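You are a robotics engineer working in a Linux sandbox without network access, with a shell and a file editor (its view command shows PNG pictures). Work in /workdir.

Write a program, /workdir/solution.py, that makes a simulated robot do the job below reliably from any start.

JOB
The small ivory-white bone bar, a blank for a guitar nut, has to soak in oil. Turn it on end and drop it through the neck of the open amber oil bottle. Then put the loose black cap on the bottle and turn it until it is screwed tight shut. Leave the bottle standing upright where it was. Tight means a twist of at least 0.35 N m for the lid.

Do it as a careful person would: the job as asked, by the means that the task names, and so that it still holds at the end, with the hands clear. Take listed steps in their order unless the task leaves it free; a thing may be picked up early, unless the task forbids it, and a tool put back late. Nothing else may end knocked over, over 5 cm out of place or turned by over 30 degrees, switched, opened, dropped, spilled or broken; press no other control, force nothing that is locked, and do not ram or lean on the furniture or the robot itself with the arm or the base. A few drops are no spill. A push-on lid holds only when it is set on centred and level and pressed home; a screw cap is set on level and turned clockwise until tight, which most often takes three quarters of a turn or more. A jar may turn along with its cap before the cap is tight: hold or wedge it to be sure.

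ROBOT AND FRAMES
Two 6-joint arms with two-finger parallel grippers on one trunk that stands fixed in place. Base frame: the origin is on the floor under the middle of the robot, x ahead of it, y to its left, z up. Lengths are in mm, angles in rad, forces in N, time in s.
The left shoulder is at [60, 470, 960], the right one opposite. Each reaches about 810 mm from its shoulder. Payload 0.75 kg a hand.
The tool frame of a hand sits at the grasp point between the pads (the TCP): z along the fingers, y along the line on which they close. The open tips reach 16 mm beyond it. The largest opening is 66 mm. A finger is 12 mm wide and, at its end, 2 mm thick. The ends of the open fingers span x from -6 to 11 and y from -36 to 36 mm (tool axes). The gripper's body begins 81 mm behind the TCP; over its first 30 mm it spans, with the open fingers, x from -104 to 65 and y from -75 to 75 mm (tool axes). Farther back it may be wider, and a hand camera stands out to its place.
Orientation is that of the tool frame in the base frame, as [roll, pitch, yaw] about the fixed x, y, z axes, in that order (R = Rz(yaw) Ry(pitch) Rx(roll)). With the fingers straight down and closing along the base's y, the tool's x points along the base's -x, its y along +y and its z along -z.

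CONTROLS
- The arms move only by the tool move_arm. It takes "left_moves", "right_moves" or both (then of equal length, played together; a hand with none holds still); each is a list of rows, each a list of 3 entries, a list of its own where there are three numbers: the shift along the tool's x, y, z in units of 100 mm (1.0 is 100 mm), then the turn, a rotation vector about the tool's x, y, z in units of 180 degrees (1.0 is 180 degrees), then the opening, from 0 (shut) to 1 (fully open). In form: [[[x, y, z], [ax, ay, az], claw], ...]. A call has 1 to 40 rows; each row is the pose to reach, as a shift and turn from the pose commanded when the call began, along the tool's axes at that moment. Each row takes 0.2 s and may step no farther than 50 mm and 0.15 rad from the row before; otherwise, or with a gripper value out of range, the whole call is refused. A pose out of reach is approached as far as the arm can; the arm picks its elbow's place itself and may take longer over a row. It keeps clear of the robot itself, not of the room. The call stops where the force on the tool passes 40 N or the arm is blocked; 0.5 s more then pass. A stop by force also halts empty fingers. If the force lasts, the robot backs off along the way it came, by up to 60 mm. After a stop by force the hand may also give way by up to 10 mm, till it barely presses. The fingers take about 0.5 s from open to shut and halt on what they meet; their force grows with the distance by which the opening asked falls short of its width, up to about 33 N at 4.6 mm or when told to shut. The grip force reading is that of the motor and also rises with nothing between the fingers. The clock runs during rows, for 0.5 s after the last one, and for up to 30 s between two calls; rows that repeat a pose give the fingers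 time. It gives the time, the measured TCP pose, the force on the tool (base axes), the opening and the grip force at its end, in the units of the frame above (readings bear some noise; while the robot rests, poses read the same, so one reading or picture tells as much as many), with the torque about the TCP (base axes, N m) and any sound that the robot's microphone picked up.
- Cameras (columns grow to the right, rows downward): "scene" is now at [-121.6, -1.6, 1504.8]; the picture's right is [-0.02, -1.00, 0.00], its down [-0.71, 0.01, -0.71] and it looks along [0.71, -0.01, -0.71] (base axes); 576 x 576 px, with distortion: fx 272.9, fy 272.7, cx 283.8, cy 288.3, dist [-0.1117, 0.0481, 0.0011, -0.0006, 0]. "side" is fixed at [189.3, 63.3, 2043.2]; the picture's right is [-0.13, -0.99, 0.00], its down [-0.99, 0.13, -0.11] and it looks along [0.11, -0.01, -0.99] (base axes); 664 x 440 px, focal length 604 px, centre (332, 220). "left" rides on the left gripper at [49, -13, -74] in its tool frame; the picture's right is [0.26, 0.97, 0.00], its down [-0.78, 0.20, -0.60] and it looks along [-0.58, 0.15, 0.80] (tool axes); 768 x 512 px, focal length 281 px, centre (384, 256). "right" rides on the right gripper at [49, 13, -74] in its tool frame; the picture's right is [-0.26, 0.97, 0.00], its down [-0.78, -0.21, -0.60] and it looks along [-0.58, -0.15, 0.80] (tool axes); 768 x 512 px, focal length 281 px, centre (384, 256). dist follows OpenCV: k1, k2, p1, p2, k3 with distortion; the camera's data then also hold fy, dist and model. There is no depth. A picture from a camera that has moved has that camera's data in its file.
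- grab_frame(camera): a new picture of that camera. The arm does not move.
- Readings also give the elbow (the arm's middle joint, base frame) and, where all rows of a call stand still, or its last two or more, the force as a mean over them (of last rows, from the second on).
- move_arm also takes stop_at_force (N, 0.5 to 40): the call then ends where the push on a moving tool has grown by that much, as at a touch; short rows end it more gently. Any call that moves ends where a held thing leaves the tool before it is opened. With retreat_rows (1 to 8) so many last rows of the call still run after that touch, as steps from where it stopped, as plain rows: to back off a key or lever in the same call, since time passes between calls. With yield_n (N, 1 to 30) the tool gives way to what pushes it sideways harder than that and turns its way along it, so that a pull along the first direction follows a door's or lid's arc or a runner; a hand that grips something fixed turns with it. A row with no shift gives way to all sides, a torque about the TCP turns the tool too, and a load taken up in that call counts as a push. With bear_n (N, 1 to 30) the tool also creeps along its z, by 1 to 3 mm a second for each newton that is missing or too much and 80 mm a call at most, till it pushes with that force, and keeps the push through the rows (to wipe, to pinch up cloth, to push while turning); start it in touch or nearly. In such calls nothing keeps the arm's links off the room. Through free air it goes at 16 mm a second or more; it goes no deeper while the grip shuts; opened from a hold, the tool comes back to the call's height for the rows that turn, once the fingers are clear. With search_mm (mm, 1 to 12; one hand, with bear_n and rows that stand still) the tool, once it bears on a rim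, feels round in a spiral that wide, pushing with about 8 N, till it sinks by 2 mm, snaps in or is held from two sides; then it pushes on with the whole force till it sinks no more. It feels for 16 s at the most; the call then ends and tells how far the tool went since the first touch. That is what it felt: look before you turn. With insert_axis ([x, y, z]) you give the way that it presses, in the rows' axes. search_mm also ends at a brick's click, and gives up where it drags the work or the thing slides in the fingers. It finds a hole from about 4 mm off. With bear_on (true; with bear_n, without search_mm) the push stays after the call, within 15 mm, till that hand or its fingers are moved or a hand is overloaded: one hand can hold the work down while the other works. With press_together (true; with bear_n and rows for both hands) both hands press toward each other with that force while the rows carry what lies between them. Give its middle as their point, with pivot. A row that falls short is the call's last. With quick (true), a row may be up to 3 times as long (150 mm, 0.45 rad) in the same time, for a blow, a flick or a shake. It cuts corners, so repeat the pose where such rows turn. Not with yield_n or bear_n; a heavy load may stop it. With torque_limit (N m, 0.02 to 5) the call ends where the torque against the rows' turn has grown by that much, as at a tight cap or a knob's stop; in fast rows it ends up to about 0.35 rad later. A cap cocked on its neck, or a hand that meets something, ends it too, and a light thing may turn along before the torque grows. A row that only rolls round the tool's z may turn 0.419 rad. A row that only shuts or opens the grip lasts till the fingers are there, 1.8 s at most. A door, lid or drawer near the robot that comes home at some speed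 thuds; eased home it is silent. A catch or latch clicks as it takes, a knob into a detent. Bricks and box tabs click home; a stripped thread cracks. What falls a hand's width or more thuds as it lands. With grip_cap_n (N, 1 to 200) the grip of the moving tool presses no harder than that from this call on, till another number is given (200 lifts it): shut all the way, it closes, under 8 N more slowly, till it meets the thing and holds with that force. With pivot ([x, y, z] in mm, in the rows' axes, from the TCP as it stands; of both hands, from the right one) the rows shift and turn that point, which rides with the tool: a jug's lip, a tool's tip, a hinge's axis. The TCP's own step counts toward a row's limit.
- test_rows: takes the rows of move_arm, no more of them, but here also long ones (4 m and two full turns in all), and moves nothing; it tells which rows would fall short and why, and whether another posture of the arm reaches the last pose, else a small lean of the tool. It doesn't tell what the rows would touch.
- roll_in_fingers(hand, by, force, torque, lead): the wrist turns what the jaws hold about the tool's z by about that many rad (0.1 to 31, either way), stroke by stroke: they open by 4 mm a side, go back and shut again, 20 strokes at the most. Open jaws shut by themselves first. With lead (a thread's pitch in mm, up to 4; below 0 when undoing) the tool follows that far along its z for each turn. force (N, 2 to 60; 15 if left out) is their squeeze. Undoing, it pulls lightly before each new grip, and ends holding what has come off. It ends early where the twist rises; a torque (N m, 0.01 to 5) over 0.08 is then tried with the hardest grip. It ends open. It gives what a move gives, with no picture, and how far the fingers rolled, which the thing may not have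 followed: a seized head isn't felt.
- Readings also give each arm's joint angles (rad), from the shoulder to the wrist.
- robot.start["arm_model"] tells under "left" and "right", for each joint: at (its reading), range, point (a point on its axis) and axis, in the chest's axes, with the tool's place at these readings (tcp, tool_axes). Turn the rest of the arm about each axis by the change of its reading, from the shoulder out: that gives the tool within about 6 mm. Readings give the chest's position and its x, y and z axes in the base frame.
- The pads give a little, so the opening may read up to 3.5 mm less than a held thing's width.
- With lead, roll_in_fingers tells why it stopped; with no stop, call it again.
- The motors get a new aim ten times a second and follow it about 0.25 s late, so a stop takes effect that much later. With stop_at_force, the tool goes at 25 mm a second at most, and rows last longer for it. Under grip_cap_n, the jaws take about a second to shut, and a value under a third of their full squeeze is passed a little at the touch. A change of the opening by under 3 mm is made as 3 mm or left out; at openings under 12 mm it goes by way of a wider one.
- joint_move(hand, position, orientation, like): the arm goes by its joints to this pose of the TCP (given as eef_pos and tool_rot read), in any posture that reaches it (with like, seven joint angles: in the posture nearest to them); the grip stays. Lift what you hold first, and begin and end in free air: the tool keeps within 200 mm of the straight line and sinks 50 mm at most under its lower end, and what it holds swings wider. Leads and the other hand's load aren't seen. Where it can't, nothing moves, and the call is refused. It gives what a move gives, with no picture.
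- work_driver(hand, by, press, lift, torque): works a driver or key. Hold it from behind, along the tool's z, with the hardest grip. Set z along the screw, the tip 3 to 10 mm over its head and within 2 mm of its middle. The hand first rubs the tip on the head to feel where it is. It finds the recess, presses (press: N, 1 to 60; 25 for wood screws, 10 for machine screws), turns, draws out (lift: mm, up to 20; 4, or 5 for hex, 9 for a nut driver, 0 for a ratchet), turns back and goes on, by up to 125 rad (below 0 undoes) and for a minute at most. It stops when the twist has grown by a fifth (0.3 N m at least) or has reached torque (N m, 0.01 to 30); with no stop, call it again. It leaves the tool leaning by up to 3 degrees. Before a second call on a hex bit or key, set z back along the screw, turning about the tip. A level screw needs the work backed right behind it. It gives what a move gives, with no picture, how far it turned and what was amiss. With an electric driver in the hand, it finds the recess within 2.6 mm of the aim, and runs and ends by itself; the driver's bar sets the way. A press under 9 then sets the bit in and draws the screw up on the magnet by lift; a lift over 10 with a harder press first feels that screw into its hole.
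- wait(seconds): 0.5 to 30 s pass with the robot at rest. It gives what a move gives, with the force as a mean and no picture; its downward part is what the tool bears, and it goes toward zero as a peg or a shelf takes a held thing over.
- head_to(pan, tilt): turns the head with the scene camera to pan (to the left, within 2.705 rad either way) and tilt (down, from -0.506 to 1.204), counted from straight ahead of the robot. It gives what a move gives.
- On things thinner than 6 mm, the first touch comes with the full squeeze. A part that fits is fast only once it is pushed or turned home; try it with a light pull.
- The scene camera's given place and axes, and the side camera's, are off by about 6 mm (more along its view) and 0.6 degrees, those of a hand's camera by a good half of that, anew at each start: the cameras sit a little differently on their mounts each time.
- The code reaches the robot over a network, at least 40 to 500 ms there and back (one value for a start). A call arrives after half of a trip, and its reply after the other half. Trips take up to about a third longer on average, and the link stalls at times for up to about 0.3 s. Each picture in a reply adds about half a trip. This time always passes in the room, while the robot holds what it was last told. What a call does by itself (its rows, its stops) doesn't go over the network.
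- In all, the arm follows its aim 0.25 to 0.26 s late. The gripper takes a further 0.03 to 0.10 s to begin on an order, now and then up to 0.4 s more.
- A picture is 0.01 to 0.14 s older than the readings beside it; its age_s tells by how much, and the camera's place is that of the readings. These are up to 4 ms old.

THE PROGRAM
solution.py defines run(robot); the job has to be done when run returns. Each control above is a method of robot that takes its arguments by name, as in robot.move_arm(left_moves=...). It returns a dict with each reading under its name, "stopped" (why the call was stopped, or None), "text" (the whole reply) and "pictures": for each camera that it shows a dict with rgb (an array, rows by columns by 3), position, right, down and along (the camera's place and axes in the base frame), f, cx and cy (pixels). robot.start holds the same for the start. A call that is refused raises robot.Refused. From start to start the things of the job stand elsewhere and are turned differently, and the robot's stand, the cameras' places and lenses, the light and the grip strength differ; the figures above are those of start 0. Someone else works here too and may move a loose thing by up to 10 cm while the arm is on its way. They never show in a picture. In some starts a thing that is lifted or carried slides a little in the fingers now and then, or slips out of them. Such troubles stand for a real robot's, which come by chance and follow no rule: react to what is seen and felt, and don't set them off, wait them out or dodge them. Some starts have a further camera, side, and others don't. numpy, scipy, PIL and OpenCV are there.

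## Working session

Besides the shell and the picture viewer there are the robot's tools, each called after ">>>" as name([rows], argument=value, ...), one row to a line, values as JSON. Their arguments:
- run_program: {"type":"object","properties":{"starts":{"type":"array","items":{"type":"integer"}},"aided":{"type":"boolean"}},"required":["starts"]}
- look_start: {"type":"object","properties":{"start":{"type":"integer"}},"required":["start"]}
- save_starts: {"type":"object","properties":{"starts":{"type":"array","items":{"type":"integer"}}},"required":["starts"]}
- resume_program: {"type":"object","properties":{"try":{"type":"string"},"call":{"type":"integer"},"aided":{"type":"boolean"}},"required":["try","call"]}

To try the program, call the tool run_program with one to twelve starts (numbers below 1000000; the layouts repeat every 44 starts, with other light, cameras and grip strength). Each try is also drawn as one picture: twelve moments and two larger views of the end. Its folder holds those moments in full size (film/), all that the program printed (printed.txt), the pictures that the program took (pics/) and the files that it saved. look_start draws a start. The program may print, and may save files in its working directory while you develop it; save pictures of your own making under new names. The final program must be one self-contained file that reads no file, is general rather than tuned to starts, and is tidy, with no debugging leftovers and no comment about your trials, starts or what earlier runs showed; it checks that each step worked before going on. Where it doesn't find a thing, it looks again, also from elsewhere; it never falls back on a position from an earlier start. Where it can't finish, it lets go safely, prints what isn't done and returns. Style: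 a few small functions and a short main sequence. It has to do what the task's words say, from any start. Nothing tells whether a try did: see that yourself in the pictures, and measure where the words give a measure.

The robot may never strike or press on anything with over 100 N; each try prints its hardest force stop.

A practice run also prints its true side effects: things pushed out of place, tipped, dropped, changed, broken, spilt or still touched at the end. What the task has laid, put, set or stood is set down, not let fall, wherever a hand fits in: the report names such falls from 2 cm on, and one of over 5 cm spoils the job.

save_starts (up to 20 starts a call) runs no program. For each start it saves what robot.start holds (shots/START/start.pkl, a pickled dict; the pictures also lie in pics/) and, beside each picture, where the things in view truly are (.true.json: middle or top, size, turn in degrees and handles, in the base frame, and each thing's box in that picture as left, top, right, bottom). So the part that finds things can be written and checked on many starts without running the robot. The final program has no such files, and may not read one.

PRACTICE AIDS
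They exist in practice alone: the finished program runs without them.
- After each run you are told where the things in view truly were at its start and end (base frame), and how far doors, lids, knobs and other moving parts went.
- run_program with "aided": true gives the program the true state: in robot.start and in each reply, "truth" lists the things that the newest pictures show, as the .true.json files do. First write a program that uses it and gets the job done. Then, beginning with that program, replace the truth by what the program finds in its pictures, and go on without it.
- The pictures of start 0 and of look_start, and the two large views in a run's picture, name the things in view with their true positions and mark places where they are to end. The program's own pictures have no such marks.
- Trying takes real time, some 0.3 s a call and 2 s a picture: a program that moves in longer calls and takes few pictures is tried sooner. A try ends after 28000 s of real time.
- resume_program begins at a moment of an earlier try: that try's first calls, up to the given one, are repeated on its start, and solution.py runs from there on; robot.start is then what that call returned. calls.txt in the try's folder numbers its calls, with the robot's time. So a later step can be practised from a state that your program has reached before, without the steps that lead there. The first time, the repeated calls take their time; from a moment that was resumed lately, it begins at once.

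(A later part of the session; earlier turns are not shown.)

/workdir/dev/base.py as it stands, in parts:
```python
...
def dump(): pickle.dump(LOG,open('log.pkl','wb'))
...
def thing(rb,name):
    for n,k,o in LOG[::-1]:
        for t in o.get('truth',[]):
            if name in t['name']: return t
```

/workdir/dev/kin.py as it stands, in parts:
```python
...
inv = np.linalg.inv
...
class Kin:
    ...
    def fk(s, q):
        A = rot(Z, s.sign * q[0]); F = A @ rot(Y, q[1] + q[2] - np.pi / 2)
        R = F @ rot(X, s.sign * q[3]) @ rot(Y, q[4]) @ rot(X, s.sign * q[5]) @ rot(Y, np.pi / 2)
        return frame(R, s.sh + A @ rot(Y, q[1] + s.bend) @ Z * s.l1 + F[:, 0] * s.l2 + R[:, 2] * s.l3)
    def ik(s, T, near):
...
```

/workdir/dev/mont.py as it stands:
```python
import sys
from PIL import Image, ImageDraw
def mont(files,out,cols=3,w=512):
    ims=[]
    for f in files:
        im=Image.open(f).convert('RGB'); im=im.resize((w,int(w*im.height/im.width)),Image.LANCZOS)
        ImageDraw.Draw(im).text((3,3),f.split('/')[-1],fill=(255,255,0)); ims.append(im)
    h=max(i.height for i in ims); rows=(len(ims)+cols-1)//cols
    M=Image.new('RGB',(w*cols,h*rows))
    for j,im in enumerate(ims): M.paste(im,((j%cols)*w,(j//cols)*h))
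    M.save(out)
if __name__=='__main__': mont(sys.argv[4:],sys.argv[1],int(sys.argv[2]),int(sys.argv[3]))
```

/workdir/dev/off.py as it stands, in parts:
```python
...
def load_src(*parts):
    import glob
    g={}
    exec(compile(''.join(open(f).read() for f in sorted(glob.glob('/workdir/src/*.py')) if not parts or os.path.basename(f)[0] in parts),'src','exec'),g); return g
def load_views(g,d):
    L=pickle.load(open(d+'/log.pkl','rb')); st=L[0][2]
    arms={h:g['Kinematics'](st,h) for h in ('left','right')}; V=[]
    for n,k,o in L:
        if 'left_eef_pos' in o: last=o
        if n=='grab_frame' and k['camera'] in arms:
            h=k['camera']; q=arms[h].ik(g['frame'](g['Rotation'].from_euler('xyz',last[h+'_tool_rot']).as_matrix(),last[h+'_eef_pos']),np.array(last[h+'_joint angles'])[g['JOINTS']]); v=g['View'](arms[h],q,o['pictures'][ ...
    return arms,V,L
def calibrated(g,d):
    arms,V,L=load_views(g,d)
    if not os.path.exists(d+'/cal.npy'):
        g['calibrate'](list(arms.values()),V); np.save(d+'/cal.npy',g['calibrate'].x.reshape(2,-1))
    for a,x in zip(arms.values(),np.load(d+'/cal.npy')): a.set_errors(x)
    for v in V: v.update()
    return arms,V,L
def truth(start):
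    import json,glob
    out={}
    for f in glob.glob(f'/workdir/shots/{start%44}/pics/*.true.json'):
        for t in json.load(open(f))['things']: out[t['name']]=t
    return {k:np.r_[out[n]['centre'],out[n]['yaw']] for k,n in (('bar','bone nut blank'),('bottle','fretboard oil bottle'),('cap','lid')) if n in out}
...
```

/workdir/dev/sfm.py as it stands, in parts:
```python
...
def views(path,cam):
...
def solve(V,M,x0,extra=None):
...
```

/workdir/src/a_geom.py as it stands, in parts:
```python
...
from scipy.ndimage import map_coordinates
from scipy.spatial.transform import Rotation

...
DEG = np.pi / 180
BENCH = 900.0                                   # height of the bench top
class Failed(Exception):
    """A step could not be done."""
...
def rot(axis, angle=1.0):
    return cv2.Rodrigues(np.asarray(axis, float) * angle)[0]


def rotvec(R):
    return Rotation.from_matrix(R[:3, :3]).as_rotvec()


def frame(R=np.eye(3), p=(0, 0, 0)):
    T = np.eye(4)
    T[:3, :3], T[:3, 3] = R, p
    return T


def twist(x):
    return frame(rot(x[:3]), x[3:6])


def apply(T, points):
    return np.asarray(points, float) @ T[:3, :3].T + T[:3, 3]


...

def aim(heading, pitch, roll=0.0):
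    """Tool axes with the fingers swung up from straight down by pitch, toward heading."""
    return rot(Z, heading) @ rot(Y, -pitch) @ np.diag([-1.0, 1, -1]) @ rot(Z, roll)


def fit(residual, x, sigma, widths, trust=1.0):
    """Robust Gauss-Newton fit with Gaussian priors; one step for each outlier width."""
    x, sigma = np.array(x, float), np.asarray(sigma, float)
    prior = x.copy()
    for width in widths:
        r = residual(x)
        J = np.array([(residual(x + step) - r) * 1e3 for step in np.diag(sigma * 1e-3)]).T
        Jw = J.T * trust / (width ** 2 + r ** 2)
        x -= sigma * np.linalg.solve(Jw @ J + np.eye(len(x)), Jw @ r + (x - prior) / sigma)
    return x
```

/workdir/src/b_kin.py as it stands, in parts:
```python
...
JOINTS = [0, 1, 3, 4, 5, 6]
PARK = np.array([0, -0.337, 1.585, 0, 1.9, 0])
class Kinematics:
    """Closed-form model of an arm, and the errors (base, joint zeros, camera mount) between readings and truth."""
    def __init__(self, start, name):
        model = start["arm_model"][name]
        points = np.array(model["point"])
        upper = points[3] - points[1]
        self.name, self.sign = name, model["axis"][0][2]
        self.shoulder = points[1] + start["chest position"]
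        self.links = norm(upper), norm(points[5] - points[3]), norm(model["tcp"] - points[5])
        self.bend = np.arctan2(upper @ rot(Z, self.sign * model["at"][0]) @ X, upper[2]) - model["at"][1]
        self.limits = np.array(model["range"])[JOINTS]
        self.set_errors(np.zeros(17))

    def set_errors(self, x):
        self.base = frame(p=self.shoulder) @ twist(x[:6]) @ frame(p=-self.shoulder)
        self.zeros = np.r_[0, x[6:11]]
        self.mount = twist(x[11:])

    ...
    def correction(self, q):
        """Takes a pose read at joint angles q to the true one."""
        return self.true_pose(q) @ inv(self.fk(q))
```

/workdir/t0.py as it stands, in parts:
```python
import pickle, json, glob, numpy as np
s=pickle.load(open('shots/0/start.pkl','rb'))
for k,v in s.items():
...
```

```bash
cd /workdir; cat > src/c_view.py <<'E'


# ---------------------------------------------------------------- pictures

MAP_ORIGIN, MAP_STEP, MAP_SIZE = np.array([210.0, -480.0]), 0.8, (720, 1200)


class View:
    """A hand camera's picture with the camera's true pose."""

    def __init__(self, arm, q, picture):
        self.arm, self.q, rgb = arm, q, picture["rgb"].astype(np.float32)
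        self.rgb = rgb  #DEV
        axes = np.array([picture[key] for key in ("right", "down", "along")]).T
        self.read = frame(Rotation.from_matrix(axes).as_matrix(), picture["position"])
        f = picture["f"]
        self.K = np.array([[f, 0, picture["cx"] - 0.5], [0, f, picture["cy"] - 0.5], [0, 0, 1]])
        self.level = np.log(cv2.GaussianBlur(rgb[..., 1:].mean(2), (0, 0), 0.6) + 20)
        self.pale = self.level > np.percentile(self.level, 92) - 0.55
        self.update()

    def update(self):
        self.T = self.arm.correction(self.q) @ self.read @ self.arm.mount
        self.eye, self.rays = self.T[:3, 3], (self.T[:3, :3] @ inv(self.K)).T

    def project(self, points):
        p = (points - self.eye) @ self.T[:3, :3] @ self.K.T
        return p[..., :2] / np.maximum(p[..., 2:], 1e-3)

    def on_bench(self, pixels):
        rays = pixels @ self.rays[:2] + self.rays[2]
        return self.eye + rays * (BENCH - self.eye[2]) / rays[:, 2:]

    def from_above(self, image, z=BENCH):
        """The image laid onto the plane at height z; zero where that is not seen, or only at a flat angle."""
        corner = np.r_[MAP_ORIGIN, z] - self.eye
        H = self.K @ self.T[:3, :3].T @ np.c_[X * MAP_STEP, Y * MAP_STEP, corner]
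        out = cv2.warpPerspective(image.astype(np.float32), H, MAP_SIZE, flags=cv2.WARP_INVERSE_MAP | cv2.INTER_LINEAR)
        i, j = np.arange(MAP_SIZE[0])[None], np.arange(MAP_SIZE[1])[:, None]
        far = np.hypot(corner[0] + i * MAP_STEP, corner[1] + j * MAP_STEP) > -2 * corner[2]
        out[far | (H[2, 0] * i + H[2, 1] * j + H[2, 2] < 1)] = 0
        return out


def shrunk(mask, radius):
    return cv2.erode(mask.astype(np.uint8), cv2.getStructuringElement(cv2.MORPH_ELLIPSE, (2 * radius + 1,) * 2))


def masked_blur(image, mask, sigma):
    mask = mask.astype(np.float32)
    return cv2.GaussianBlur(image * mask, (0, 0), sigma) / (cv2.GaussianBlur(mask, (0, 0), sigma) + 1e-4)


# ---------------------------------------------------------------- calibration

ERROR_SIZES = np.r_[0.7 * DEG, 0.7 * DEG, 2 * DEG, 2, 2, 2, [3 * DEG] * 5, [0.4 * DEG] * 3, 3, 3, 5]


def grain_features(view):
    """SIFT features of the bench's grain seen from above: places on the bench, pixels, descriptors."""
    mask = view.from_above(shrunk(view.pale, 3)) > 0.99
    if mask.sum() < 5000:
        return None
    level = view.from_above(view.level)
    grain = (masked_blur(level, mask, 0.8) - masked_blur(level, mask, 6)) * mask
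    grain = np.clip(128 + 22 * grain / (np.median(np.abs(grain[mask])) + 1e-4), 0, 255).astype(np.uint8)
    sift = cv2.SIFT_create(1200, contrastThreshold=0.01, edgeThreshold=20)
    keys, descriptors = sift.detectAndCompute(grain, shrunk(mask, 6))
    if len(keys) < 20:
        return None
    places = MAP_ORIGIN + MAP_STEP * np.array([key.pt for key in keys])
    return places, view.project(np.c_[places, np.full(len(places), BENCH)]), descriptors


def match_grain(a, b):
    """Pixels of the same spots of the bench in two views."""
    near = (cdist(a[0], b[0]) < 90).astype(np.uint8)
    best = cv2.BFMatcher().knnMatch(a[2], b[2], 2, mask=near)
    pairs = np.array([(m[0].queryIdx, m[0].trainIdx) for m in best
                      if len(m) == 2 and m[0].distance < 0.8 * m[1].distance])
    if len(pairs) < 12:
        return None
    good = cv2.findHomography(a[0][pairs[:, 0]], b[0][pairs[:, 1]], cv2.RANSAC, 1.5)[1].ravel() > 0
    pairs = pairs[good][::1 + good.sum() // 80]
    return (a[1][pairs[:, 0]], b[1][pairs[:, 1]]) if len(pairs) >= 10 else None


def calibrate(arms, views):
    """Fits both arms' errors so that all views agree on the bench.

    Returns the spots of bare bench that agree, and for each arm how many of its views take part.
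    """
    seen = [(view, features) for view in views if (features := grain_features(view))]
    links = [(v, w, *pixels) for (v, a), (w, b) in itertools.combinations(seen, 2) if (pixels := match_grain(a, b))]
    if not links:
        return np.zeros((0, 2)), [0, 0]

    def gaps(x):
        for arm, errors in zip(arms, x.reshape(2, -1)):
            arm.set_errors(errors)
        for view in views:
            view.update()
        return [np.c_[w.project(v.on_bench(a)) - b, v.project(w.on_bench(b)) - a] for v, w, a, b in links]

    x = fit(lambda x: np.concatenate(gaps(x)).ravel(), np.tile(ERROR_SIZES, 2), [30, 10, 3, 1, 0.5, 0.5])
    agree = [norm(gap, axis=1) < 1.5 for gap in gaps(x)]
    calibrate.x = x; calibrate.med = np.median(np.abs(np.concatenate(gaps(x))))  #DEV
    used = {view for link, good in zip(links, agree) if good.mean() > 0.5 for view in link[:2]}
    spots = np.concatenate([v.on_bench(a[good])[:, :2] for (v, _, a, _), good in zip(links, agree)])
    return spots, [sum(view.arm is arm for view in used) for arm in arms]
E
python3 - <<'E'
s=open('src/a_geom.py').read()
i=s.index('def fit(')
s=s[:i]+'''def fit(residual, sigma, widths):
    """Robust Gauss-Newton fit with Gaussian priors round zero; one step for each outlier width."""
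    x = np.zeros(len(sigma))
    for width in widths:
        r = residual(x)
        J = np.array([(residual(x + step) - r) * 1e3 for step in np.diag(sigma * 1e-3)]).T
        Jw = 0.1 * J.T / (width ** 2 + r ** 2)
        x -= sigma * np.linalg.solve(Jw @ J + np.eye(len(x)), Jw @ r + x / sigma)
    return x
'''
s=s.replace("from scipy.spatial.transform","from scipy.spatial.distance import cdist\nfrom scipy.spatial.transform")
open('src/a_geom.py','w').write(s)
s=open('dev/off.py').read()
i=s.index('def calibrated'); j=s.index('def truth')
s=s[:i]+'''def calibrated(g,d):
    arms,V,L=load_views(g,d)
    if not os.path.exists(d+'/cal.pkl'):
        spots,n=g['calibrate'](list(arms.values()),V[:22]); print(d,n,len(spots),g['calibrate'].med); pickle.dump((g['calibrate'].x.reshape(2,-1),spots),open(d+'/cal.pkl','wb'))
    xs,calibrated.spots=pickle.load(open(d+'/cal.pkl','rb'))
    for a,x in zip(arms.values(),xs):
        a.set_errors(x)
        if any(v.arm is a for v in V): a.clear=g['shrunk'](np.any([v.pale for v in V[:22] if v.arm is a],0),2)
    for v in V: v.update()
    return arms,V,L
'''+s[j:]
open('dev/off.py','w').write(s)
E
cat > src/d_see.py <<'E'


# ---------------------------------------------------------------- things

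def cylinder(radius, *heights):
    return np.array([radius * rot(Z, k * np.pi / 16) @ X + z * Z for k in range(32) for z in heights])


def box(*spans):
    return np.array(list(itertools.product(*spans)), float)


class Thing:
    """A thing's look, in a frame under its middle.

    parts: convex outlines, each with the step in log brightness from outside to inside that counts as an edge.
    patch: height, length and width of the level patch by which it is spotted from above.
    """

    def __init__(self, name, parts, patch, least):
        self.name, self.parts, self.patch, self.least = name, parts, patch, least
        self.pose = None


def bottle_thing():
    body = np.r_[cylinder(23.5, 0, 80), cylinder(11.5, 108)]
    return Thing("bottle", [(body, -0.4), (cylinder(13.6, 109.5, 111), -0.4), (cylinder(10.9, 110.3), 0.4)], (80, 40, 40), 0.4)


def cap_thing():
    return Thing("cap", [(cylinder(14, 0, 16), -0.4)], (8, 24, 24), 0.7)


def bar_thing(width=5, height=9):
    return Thing("bar", [(box((-22, 22), (-width / 2, width / 2), [height]), 0.12)], (height, 42, width - 1), 0.55)


ON_BENCH = np.diag([0, 0, 0.04, 1, 1, 0])[2:5]


def outline(view, corners):
    """Points round the silhouette of a convex shape, and their outward directions in the picture."""
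    pixels = view.project(corners).astype(np.float32)
    ring = cv2.convexHull(pixels, returnPoints=False).ravel()
    ring = np.r_[ring, ring[0]]
    sides = np.diff(pixels[ring], axis=0)
    way = np.r_[0, np.cumsum(norm(sides, axis=1))]
    at = (np.arange(80) + 0.5) / 80 * way[-1]
    along = sides[np.searchsorted(way, at) - 1]
    points = np.array([np.interp(at, way, c) for c in corners[ring].T]).T
    return points, along[:, ::-1] * [1, -1] / norm(along, axis=1, keepdims=True)


def contrast(view, parts, poses, gap):
    """For each pose, the share of the parts' outlines that lies on edges of the picture."""
    scores, level = [], np.where(view.arm.clear, view.level, np.nan)
    moves = poses @ inv(poses[0])
    for corners, step in parts:
        points, out = outline(view, apply(poses[0], corners))
        pixels = view.project(points @ moves[:, :3, :3].transpose(0, 2, 1) + moves[:, None, :3, 3])
        inner, outer = (map_coordinates(level, (pixels + side * gap * out).T[::-1], order=1, cval=np.nan)
                        for side in (-1, 1))
        scores.append(np.tanh(np.nan_to_num(inner - outer) / step).mean(0))
    return np.mean(scores, 0)


def settle(views, parts, pose, freedoms):
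    """Searches ever finer along the freedoms (twists in the thing's frame) for the pose that fits the views best."""
    steps = np.array(list(itertools.product((0, -1, 1, -2, 2, -3, 3), repeat=len(freedoms)))) @ freedoms
    for scale, gap in ((2.5, 3), (1, 2), (0.4, 1.5), (0.15, 1.2)):
        poses = pose @ np.array([twist(step * scale) for step in steps])
        pose = poses[sum(contrast(view, parts, poses, gap) for view in views).argmax()]
    scores = sorted(contrast(view, parts, pose[None], 1.8)[0] for view in views)
    return pose, np.mean(scores[-1 - len(scores) // 8:])


def candidates(thing, views, bench):
    """The likeliest poses of a thing on the bench, from all views laid over each other at its height."""
    (height, length, width), step = thing.patch, thing.parts[0][1]
    total = count = 0
    for view in views:
        mask = view.from_above(view.arm.clear, BENCH + height) > 0.99
        level = view.from_above(view.level, BENCH + height)
        total = total + np.tanh((level - masked_blur(level, mask & (view.from_above(view.pale, BENCH + height) > 0.5), 20)) / step) * mask
        count = count + mask
    merged = (total / (count + 0.5)).astype(np.float32)
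    grid = np.dstack(np.meshgrid(*[np.arange(-45, 46) * MAP_STEP] * 2))
    yaws, answers = np.arange(0, np.pi, 0.13) if length > width else [0], []
    for yaw in yaws:
        beyond = (np.abs(grid @ rot(Z, yaw)[:2, :2]) - [length / 2, width / 2]).max(2)
        inner, outer = beyond < 0, (beyond > 1) & (beyond < 3 + width / 3)
        answers.append(cv2.filter2D(merged, -1, inner / inner.sum() - outer / outer.sum()))
    best = np.max(answers, 0) * bench
    for _ in range(4):
        j, i = np.unravel_index(best.argmax(), best.shape)
        cv2.circle(best, (int(i), int(j)), 30, 0, -1)
        yield frame(rot(Z, yaws[np.argmax([a[j, i] for a in answers])]), np.r_[MAP_ORIGIN + MAP_STEP * np.array([i, j]), BENCH])


def bench_map(spots):
    """The part of the map that the spots span."""
    hull = cv2.convexHull(((spots - MAP_ORIGIN) / MAP_STEP).astype(np.int32))
    return cv2.fillConvexPoly(np.zeros(MAP_SIZE[::-1], np.uint8), hull, 1)
E
cat > t3.py <<'E'
import sys; sys.path.insert(0,'dev')
from off import *
import cv2
g=load_src('a','b','c','d'); globals().update({k:v for k,v in g.items() if k[0]!='_'})
for s in sys.argv[1:]:
    s=int(s); arms,V,L=calibrated(g,f'runs/007_start{s}'); B=bench_map(calibrated.spots); T=truth(s)
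    for th in (bottle_thing(),cap_thing(),bar_thing()):
        t=time.time(); out=[]
        for P in candidates(th,V,B):
            P1,sc=settle(V,th.parts,P,ON_BENCH[th.name!='bar':]); out.append(f'{P1[:2,3]} d{norm(P1[:2,3]-P[:2,3]):.0f} {sc:.2f}')
        print(s,th.name,T.get(th.name,np.zeros(2))[:2],*out,'%.0fs'%(time.time()-t))
    im=np.dstack([B*60]*3); 
    for p in ((calibrated.spots-MAP_ORIGIN)/MAP_STEP).astype(int): cv2.circle(im,tuple(p.tolist()),3,(255,255,255),-1)
    cv2.imwrite(f'pics/b{s}.png',cv2.resize(im.transpose(1,0,2)[::-1,::-1],None,fx=.3,fy=.3,interpolation=cv2.INTER_AREA))
E
(python3 t3.py 0 12 > /tmp/a &  python3 t3.py 20 24 >/tmp/b; wait); cat /tmp/a /tmp/b;  python3 dev/mont.py pics/m.png 4 360 pics/b{0,12,20,24}.png
```

```text
runs/007_start0 [11, 11] 9400 0.3000442680172739
0 bottle [305.  75.] [305.6  75.1] d1 0.68 [705.5 168.5] d14 0.08 [ 293.1 -259.1] d8 0.02 [716.8 197.5] d7 0.05 8s
0 cap [0. 0.] [460.  -70.4] d2 0.98 [702. 204.] d15 0.24 [703.5 -56.5] d14 0.25 [463.3 398. ] d5 0.33 7s
0 bar [461. 176.] [462.2 175.4] d0 0.98 [446.9 379.7] d6 0.62 [349.4 352.7] d3 0.53 [453.9 165. ] d12 0.64 12s
runs/007_start12 [11, 11] 7725 0.3307847386491858
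12 bottle [567. 154.] [559.3 155.4] d2 0.63 [ 260.8 -250.1] d5 0.06 [703.5 206.6] d8 0.06 [701.5 246.2] d5 0.08 7s
12 cap [460. -70.] [452.7 -68.8] d2 0.99 [549.6 152.7] d9 0.51 [695.6 -52.7] d13 0.25 [673.2 189.4] d12 0.24 6s
12 bar [523.  75.] [515.4  76.2] d0 0.97 [436.8 380.5] d8 0.59 [338.3 353.8] d1 0.49 [448.  359.5] d1 0.58 7s
runs/007_start20 [11, 11] 6285 0.29403372387670856
20 bottle [ 382. -132.] [ 383.7 -132.9] d1 0.54 [ 684.1 -341.2] d9 0.02 [ 738.6 -210.1] d11 0.04 [ 691.7 -375.4] d10 0.02 8s
20 cap [540. -80.] [542.1 -81.3] d1 0.98 [ 297.6 -104.8] d9 0.23 [ 297.  -352.1] d14 0.24 [ 427.8 -489.8] d16 0.30 7s
20 bar [ 596. -218.] [ 598.1 -219.3] d0 0.95 [ 603.7 -229.6] d12 0.66 [ 362.7 -475.1] d7 0.40 [ 592.6 -207.8] d12 0.61 10s
runs/007_start24 [11, 11] 8363 0.3144276674713353
24 bottle [610. 127.] [617.6 130.5] d4 0.58 [728.5 260.4] d9 0.07 [714.2 234.2] d8 0.07 [690.8 364.6] d9 0.06 6s
24 cap [460.  80.] [467.6  82. ] d0 0.99 [614.8 121. ] d11 0.51 [699.4 357. ] d13 0.19 [699.  109.5] d9 0.23 6s
24 bar [398. 127.] [405.1 128.7] d1 1.00 [406.8 140. ] d12 0.73 [403.7 116.2] d12 0.66 [428.8 465.7] d12 0.47 9s
```

View /workdir/pics/m.png

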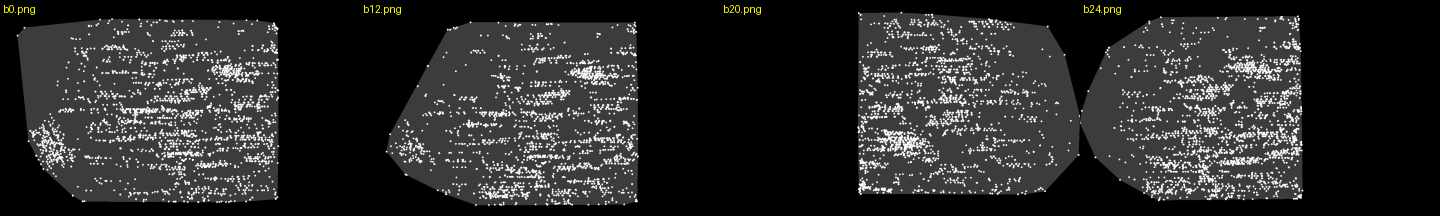

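```bash
cd /workdir
cat > t4.py <<'E'
import sys; sys.path.insert(0,'dev')
from off import *
g=load_src('a','b','c','d'); globals().update({k:v for k,v in g.items() if k[0]!='_'})
for s in (0,12,20,24):
  L=pickle.load(open(f'runs/007_start{s}/log.pkl','rb'))
  for h in ('left','right'):
    a=Kinematics(L[0][2],h); D=[]; prev=np.array(L[0][2][h+'_joint angles'])[JOINTS]
    for i,(n,k,o) in enumerate(L):
        if n=='joint_move' and k['hand']==h and i+1<len(L) and L[i+1][0]=='wait':
            c=np.array(k['like'])[JOINTS]; o=L[i+1][2]
            q=a.ik(frame(Rotation.from_euler('xyz',o[h+'_tool_rot']).as_matrix(),o[h+'_eef_pos']),c)
            T=a.fk(c); D.append(np.r_[(c-q)*1e3,c-prev,norm((T[:3,3]-100*T[:3,2]-a.shoulder)[:2])]); prev=q
    D=np.array(D)
    print(s,h[0],' '.join('j%d %s/%s'%(j,*['%.0f'%np.mean(D[D[:,6+j]*sg>.05,j]) if (D[:,6+j]*sg>.05).any() else '-' for sg in (1,-1)]) for j in range(6)),'| j2', ' '.join('%d:%d%s'%(d[12],d[1],'+' if d[7]>0 else '-') for d in D[np.argsort(D[:,12])] if abs(d[7])>.04))
E
python3 t4.py; sed -n 1,12p runs/007_start0/calls.txt | cut -c1-150
```

```text
0 l j0 3/-2 j1 -2/-38 j2 1/-15 j3 -/- j4 3/-4 j5 3/-2 | j2 361:-30- 399:0+ 465:-3+ 481:-41- 481:-42- 511:-3+ 529:-2+
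0 r j0 2/-3 j1 -4/-38 j2 0/-13 j3 -/- j4 8/-7 j5 4/-0 | j2 361:-30- 399:-2+ 465:-4+ 481:-41- 481:-41- 511:-3+ 529:-5+
12 l j0 2/-1 j1 -4/-28 j2 -4/-15 j3 -/- j4 6/-4 j5 6/-1 | j2 361:-29- 399:-2- 465:-3+ 481:-41- 481:-40- 511:-4+ 529:-3+
12 r j0 2/-3 j1 -6/-38 j2 1/-11 j3 -/- j4 2/-4 j5 5/-2 | j2 361:-28- 400:-6+ 465:-4+ 481:-43- 481:-43- 511:-5+ 529:-6+
20 l j0 2/-2 j1 -4/-38 j2 1/-12 j3 -/- j4 -1/-8 j5 3/-1 | j2 361:-30- 399:0+ 465:-6+ 481:-41- 481:-41- 511:-4+ 529:-5+
20 r j0 2/-2 j1 -4/-36 j2 -4/-15 j3 -/- j4 4/-6 j5 2/0 | j2 361:-29- 399:-5+ 465:-1+ 481:-38- 481:-40- 511:-3+ 529:-6+
24 l j0 3/-2 j1 -4/-36 j2 -3/-15 j3 -/- j4 2/-6 j5 5/-1 | j2 361:-30- 465:-3+ 481:-38- 481:-38- 511:-3+ 529:-4+
24 r j0 2/-1 j1 -5/-37 j2 -2/-11 j3 -/- j4 6/-5 j5 3/-1 | j2 361:-28- 400:-5+ 465:-3+ 481:-39- 481:-41- 511:-5+ 529:-5+
1 0.2 s grab_frame
2 1.9 s joint_move
3 3.2 s wait
4 3.4 s grab_frame
5 4.9 s joint_move
6 6.2 s wait
7 6.3 s grab_frame
8 8.3 s joint_move
9 9.6 s wait
10 9.8 s grab_frame
11 12.9 s joint_move
12 14.2 s wait
```

```bash
cd /workdir; python3 - <<'E'
import pickle,numpy as np
st=pickle.load(open('shots/0/start.pkl','rb')); print(np.round(st['arm_model']['left']['range'],2).tolist(),np.round(st['arm_model']['right']['range'],2).tolist())
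s=open('src/b_kin.py').read()
i=s.index('    def ik('); 
s=s[:i]+'''    def ik(self, T):
        """The joint angles for T in both postures of the wrist; none if it is out of reach."""
        a, b, hand = self.links
        wrist = T[:3, 3] - T[:3, 2] * hand - self.shoulder
        d = norm(wrist)
        if not 100 < d < a + b:
            return []
        heading, rise = np.arctan2(wrist[1], wrist[0]), np.arcsin(wrist[2] / d)
        lift = np.pi / 2 - rise - np.arccos((a * a + d * d - b * b) / (2 * a * d)) - self.bend
        dip = np.arccos((b * b + d * d - a * a) / (2 * b * d)) - rise
        M = (rot(Z, heading) @ rot(Y, dip)).T @ T[:3, :3] @ rot(Y, -np.pi / 2)
        return [np.array([self.sign * heading, lift, dip + np.pi / 2 - lift,
                          self.sign * np.arctan2(k * M[1, 0], -k * M[2, 0]), k * np.arccos(np.clip(M[0, 0], -1, 1)),
                          self.sign * np.arctan2(k * M[0, 1], k * M[0, 2])]) for k in (1, -1)]

    def true_pose(self, q):
        return self.base @ self.fk(q + self.zeros)

    def postures(self, T):
        """Joint readings, inside the joints' ranges, at which the tool truly is at T."""
        both = [q - self.zeros for q in self.ik(inv(self.base) @ T)]
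        return [q for q in both if np.all(q > self.limits[:, 0] + 0.06) and np.all(q < self.limits[:, 1] - 0.06)]

    def stretch(self, T):
        return norm(T[:3, 3] - T[:3, 2] * self.links[2] - self.shoulder)

    def bearing(self, point):
        return np.arctan2(point[1] - self.shoulder[1], point[0] - self.shoulder[0])

    def lag(self, q):
        """How far each joint's command must be off its place to move it backward, and forward."""
        arm = norm((apply(self.fk(q), -100 * Z) - self.shoulder)[:2])
        return np.array([[-2, -0.080 * arm, -12, -2, -4, -3], [2, -0.009 * arm, -2, 2, 4, 3]]) / 1000
'''
open('src/b_kin.py','w').write(s)
s=open('src/c_view.py').read()
s=s.replace("self.T = self.arm.correction(self.q) @ self.read @ self.arm.mount","self.T = self.arm.true_pose(self.q) @ inv(self.arm.fk(self.q)) @ self.read @ self.arm.mount")
open('src/c_view.py','w').write(s)
s=open('src/a_geom.py').read()
s=s.replace('''def aim(''','''def between(A, B, step):
    """Poses on the straight way from A to B, at most step apart."""
    shift, turn = B[:3, 3] - A[:3, 3], rotvec(inv(A) @ B)
    n = int(max(norm(shift) / step, norm(turn) / 0.06)) + 1
    return [frame(A[:3, :3] @ rot(turn, k / n), A[:3, 3] + shift * k / n) for k in range(1, n + 1)]


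def aim(''')
open('src/a_geom.py','w').write(s)
s=open('dev/off.py').read()
s=s.replace("q=arms[h].ik(g['frame'](g['Rotation'].from_euler('xyz',last[h+'_tool_rot']).as_matrix(),last[h+'_eef_pos']),np.array(last[h+'_joint angles'])[g['JOINTS']]);","q=np.array(last[h+'_joint angles'])[g['JOINTS']];")
open('dev/off.py','w').write(s)
E
cat > src/e_arm.py <<'E'


# ---------------------------------------------------------------- moving an arm

OPEN = 66.0
FINGERS = np.array([[(-8, 30, -20), (12, 42, 16)], [(-8, -42, -20), (12, -30, 16)],
                    [(-15, 30, -81), (20, 68, -20)], [(-15, -68, -81), (20, -30, -20)]])
BODY = np.array([[(-45, -75, -130), (65, 75, -81)], [(-104, -35, -130), (0, 35, -81)], [(-45, -45, -240), (45, 45, -130)]])
BODY_CORNERS = np.concatenate([box(*part.T) for part in BODY])
HIGH = 1060.0                                   # a hand that travels keeps above this


def lowest(T):
    return min(apply(T, BODY_CORNERS)[:, 2].min(), T[2, 3] - 45)


def clearance(T, balls):
    """The least gap between the open hand and some balls (x, y, z, radius)."""
    centres, parts = apply(inv(T), balls[:, :3])[:, None], np.r_[FINGERS, BODY]
    return (norm(centres - np.clip(centres, parts[:, 0], parts[:, 1]), axis=2) - balls[:, 3:]).min()


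class Arm(Kinematics):
    """An arm that is moved by true poses."""

    def __init__(self, robot, name):
        super().__init__(robot.start, name)
        self.robot, self.opening, self.clear = robot, OPEN, None
        self.note(robot.start)
        self.command = self.q

    def note(self, reply):
        position, turn, joints, self.width = (reply[f"{self.name}_{key}"] for key in
                                              ("eef_pos", "tool_rot", "joint angles", "gripper_width"))
        joints = np.array(joints)[JOINTS]
        finer = self.ik(frame(Rotation.from_euler("xyz", turn).as_matrix(), position))
        self.q = next((q for q in finer if np.abs(q - joints).max() < 0.03), joints)

    @property
    def pose(self):
        return self.true_pose(self.q)

    def call(self, control, **arguments):
        try:
            reply = getattr(self.robot, control)(**arguments)
        except self.robot.Refused as refusal:
            raise Failed(f"the {self.name} arm refused to move: {refusal}")
        self.note(reply)
        return reply

    def look(self):
        self.call("wait", seconds=0.5)
        return View(self, self.q, self.robot.grab_frame(camera=self.name)["pictures"][self.name])

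    def follow(self, path, openings=None, **options):
        """Moves through joint angles, each joint commanded ahead by the lag that it has in its direction."""
        at, lead = self.q, np.clip(self.command - self.q, *self.lag(self.q))
        origin, rows = inv(self.fk(at + lead)), []
        for q, opening in zip(path[:40], [self.opening] * 40 if openings is None else openings):
            moves = np.abs(q - at) > 0.001
            lead = np.where(moves, np.where(q < at, *self.lag(q)), lead)
            at = np.where(moves, q, at)
            step = origin @ self.fk(at + lead)
            rows.append([(step[:3, 3] / 100).tolist(), (rotvec(step) / np.pi).tolist(), float(opening / OPEN)])
        self.command = at + lead
        reply = self.call("move_arm", **{f"{self.name}_moves": rows}, **options)
        if reply["stopped"]:
            raise Failed(f"the {self.name} arm was stopped: {reply['stopped']}")
        if len(path) > 40:
            self.follow(path[40:], **options)

    def trace(self, poses):
        path = [self.q]
        for T in poses:
            path.append(min(self.postures(T), key=lambda q: norm(q - path[-1]), default=np.inf))
            if norm(path[-1] - path[-2]) > 1:
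                raise Failed(f"a pose is out of the {self.name} arm's reach")
        self.follow(path[1:])

    def glide(self, T, step=10, corrections=3):
        """Goes straight to T, and corrects what the soft joints have left."""
        for _ in range(1 + corrections):
            self.trace(between(self.pose, T, step))
            error = inv(T) @ self.pose
            if norm(error[:3, 3]) < 0.9 and norm(rotvec(error)) < 0.012:
                return

    def grip(self, opening, **options):
        """Opens or shuts the fingers slowly. Returns the width that they come to."""
        openings = np.r_[np.linspace(self.width, opening, int(abs(opening - self.width) / 7) + 2)[1:], [opening] * 3]
        self.opening = opening
        self.follow([self.q] * len(openings), openings, **options)
        return self.width

    def raised(self, q, height):
        """q with the whole arm swung up at the shoulder till the hand is above height."""
        while lowest(self.true_pose(q)) < height and q[1] > self.limits[1, 0] + 0.1:
            q = q - [0, 0.02, 0, 0, 0, 0]
        return q

    def swing(self, q):
        if norm(q - self.q) > 0.015:
            self.follow(np.linspace(self.q, q, int(norm(q - self.q) / 0.03) + 2)[1:])

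    def travel(self, q):
        """Goes up, over everything on the bench to above q, and down to it."""
        for height in HIGH + np.arange(0, 250, 20):
            start, end = self.raised(self.q, height), self.raised(q, height)
            if min(lowest(self.true_pose(way)) for way in np.linspace(start, end, 20)) > HIGH - 10:
                break
        self.swing(start)
        T = self.fk(end)
        reply = self.call("joint_move", hand=self.name, position=T[:3, 3].tolist(), like=np.insert(end, 2, 0).tolist(),
                          orientation=Rotation.from_matrix(T[:3, :3]).as_euler("xyz").tolist())
        self.command = end
        if reply["stopped"]:
            raise Failed(f"the {self.name} arm was stopped: {reply['stopped']}")
        if end is not q:
            self.swing(q)

    def park(self):
        if norm(self.q - PARK) > 0.2:
            self.travel(PARK)
E
cat > dev/shim.py <<'E'


# ---- dev shim
import pickle, os, time, traceback
np.set_printoptions(precision=1, suppress=True, linewidth=220)
START = int(os.getcwd().split('start')[-1]); TR = open('trace.txt', 'w'); VIEWS = []; FITS = []
def tr(*a): print(*a, file=TR, flush=True)
class Rec:
    def __init__(s, robot): s.r = robot; s.start = robot.start; s.Refused = robot.Refused; s.n = 0; s.last = robot.start
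    def __getattr__(s, n):
        def f(**k):
            o = getattr(s.r, n)(**k); s.n += 1
            if 'left_eef_pos' in o: s.last = o
            if n not in ('move_arm', 'wait', 'grab_frame', 'joint_move') or o.get('stopped') or 'sound' in o['text'].lower() or any(x in k for x in ('bear_n', 'torque_limit')):
                tr('  #%d' % s.n, n, {a: b for a, b in k.items() if 'moves' not in a and a not in ('like', 'position', 'orientation')}, '|', ' '.join(l for l in o['text'].split('\n') if not l.startswith(('left_', 'right_', 'chest', 'head', 'time_s')))[:500])
            return o
        return f
def _wrap(cls, name, fmt):
    old = getattr(cls, name)
    def new(s, *a, **k):
        n0 = s.robot.n
        try: return old(s, *a, **k)
        finally: tr('#%d(%d) %.0fs' % (s.robot.n, s.robot.n - n0, s.robot.last['time_s']), s.name[0], name, fmt(s, *a, **k))
    setattr(cls, name, new)
def _F(s): return 'F%s' % np.array(s.robot.last[s.name + '_wrist_force']).round()
_wrap(Arm, 'glide', lambda s, T, *a, **k: '%s err %s %.1fdeg wd%.0f %s' % (T[:3, 3], s.pose[:3, 3] - T[:3, 3], norm(rotvec(inv(T) @ s.pose)) / DEG, s.stretch(T), _F(s)))
_wrap(Arm, 'grip', lambda s, o, **k: '%s -> %s %sN' % (o, s.width, s.robot.last[s.name + '_gripper_force']))
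_wrap(Arm, 'travel', lambda s, q: '%s q%s err %s' % (s.pose[:3, 3].round(), q, s.pose[:3, 3] - s.true_pose(q)[:3, 3]))
_look = Arm.look
def _l(s):
    v = _look(s); v.n = s.robot.n; v.tool = s.pose; VIEWS.append(v); return v
Arm.look = _l
_settle = settle
def settle(views, parts, pose, freedoms):
    P, sc = _settle(views, parts, pose, freedoms)
    if len(views) < 12:
        tr('   settle', [v.n for v in views], 'parts', len(parts), len(parts[0][0]), P[:3, 3], 'moved', P[:3, 3] - pose[:3, 3], '%.1fdeg' % (norm(rotvec(inv(pose) @ P)) / DEG), 'score %.2f' % sc)
        FITS.append(([v.n for v in views], parts, pose, P, freedoms, sc))
    return P, sc
_survey = Cell.survey
def _s(s):
    f = '/workdir/cache/%d.pkl' % START
    if CACHE and os.path.exists(f):
        for a in s.arms: a.park()
        xs, clear, s.bench, poses = pickle.load(open(f, 'rb'))
        for a, x, c in zip(s.arms, xs, clear): a.set_errors(x); a.clear = c
        for t, p in zip(s.things, poses): t.pose = p
    else:
        _survey(s); tr('cal med %.2f' % calibrate.med)
        pickle.dump((calibrate.x.reshape(2, -1), [a.clear for a in s.arms], s.bench, [t.pose for t in s.things]), open(f, 'wb'))
    for t in s.things: tr(t.name, None if t.pose is None else t.pose[:3, 3])
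    s.n_survey = len(VIEWS); global CELL; CELL = s
Cell.survey = _s
_run = run
def run(robot):
    try: _run(Rec(robot))
    finally:
        out = [dict(n=v.n, name=v.arm.name, rgb=v.rgb.astype(np.uint8), T=v.T, K=v.K, tool=v.tool, q=v.q, read=v.read) for v in VIEWS]
        pickle.dump(dict(views=out, fits=FITS, clear={v.arm.name: v.arm.clear for v in VIEWS}), open('views.pkl', 'wb'))
E
cat > mk.sh <<'E'
#!/bin/bash
# mk.sh [nocache] [extra.py]: dev build
cd /workdir; { cat src/*.py; [ -n "$2" ] && cat $2; cat dev/shim.py; [ "$1" = nocache ] && echo "CACHE=False" || echo "CACHE=True"; } > solution.py; python3 -m py_compile solution.py
E
chmod +x mk.sh; mkdir -p cache
```

```text
[[-3.05, 3.05], [-1.82, 1.22], [0.0, 0.0], [0.03, 3.11], [-3.05, 3.05], [-1.83, 2.2], [-3.05, 3.05]] [[-3.05, 3.05], [-1.82, 1.22], [0.0, 0.0], [0.03, 3.11], [-3.05, 3.05], [-1.83, 2.2], [-3.05, 3.05]]
```

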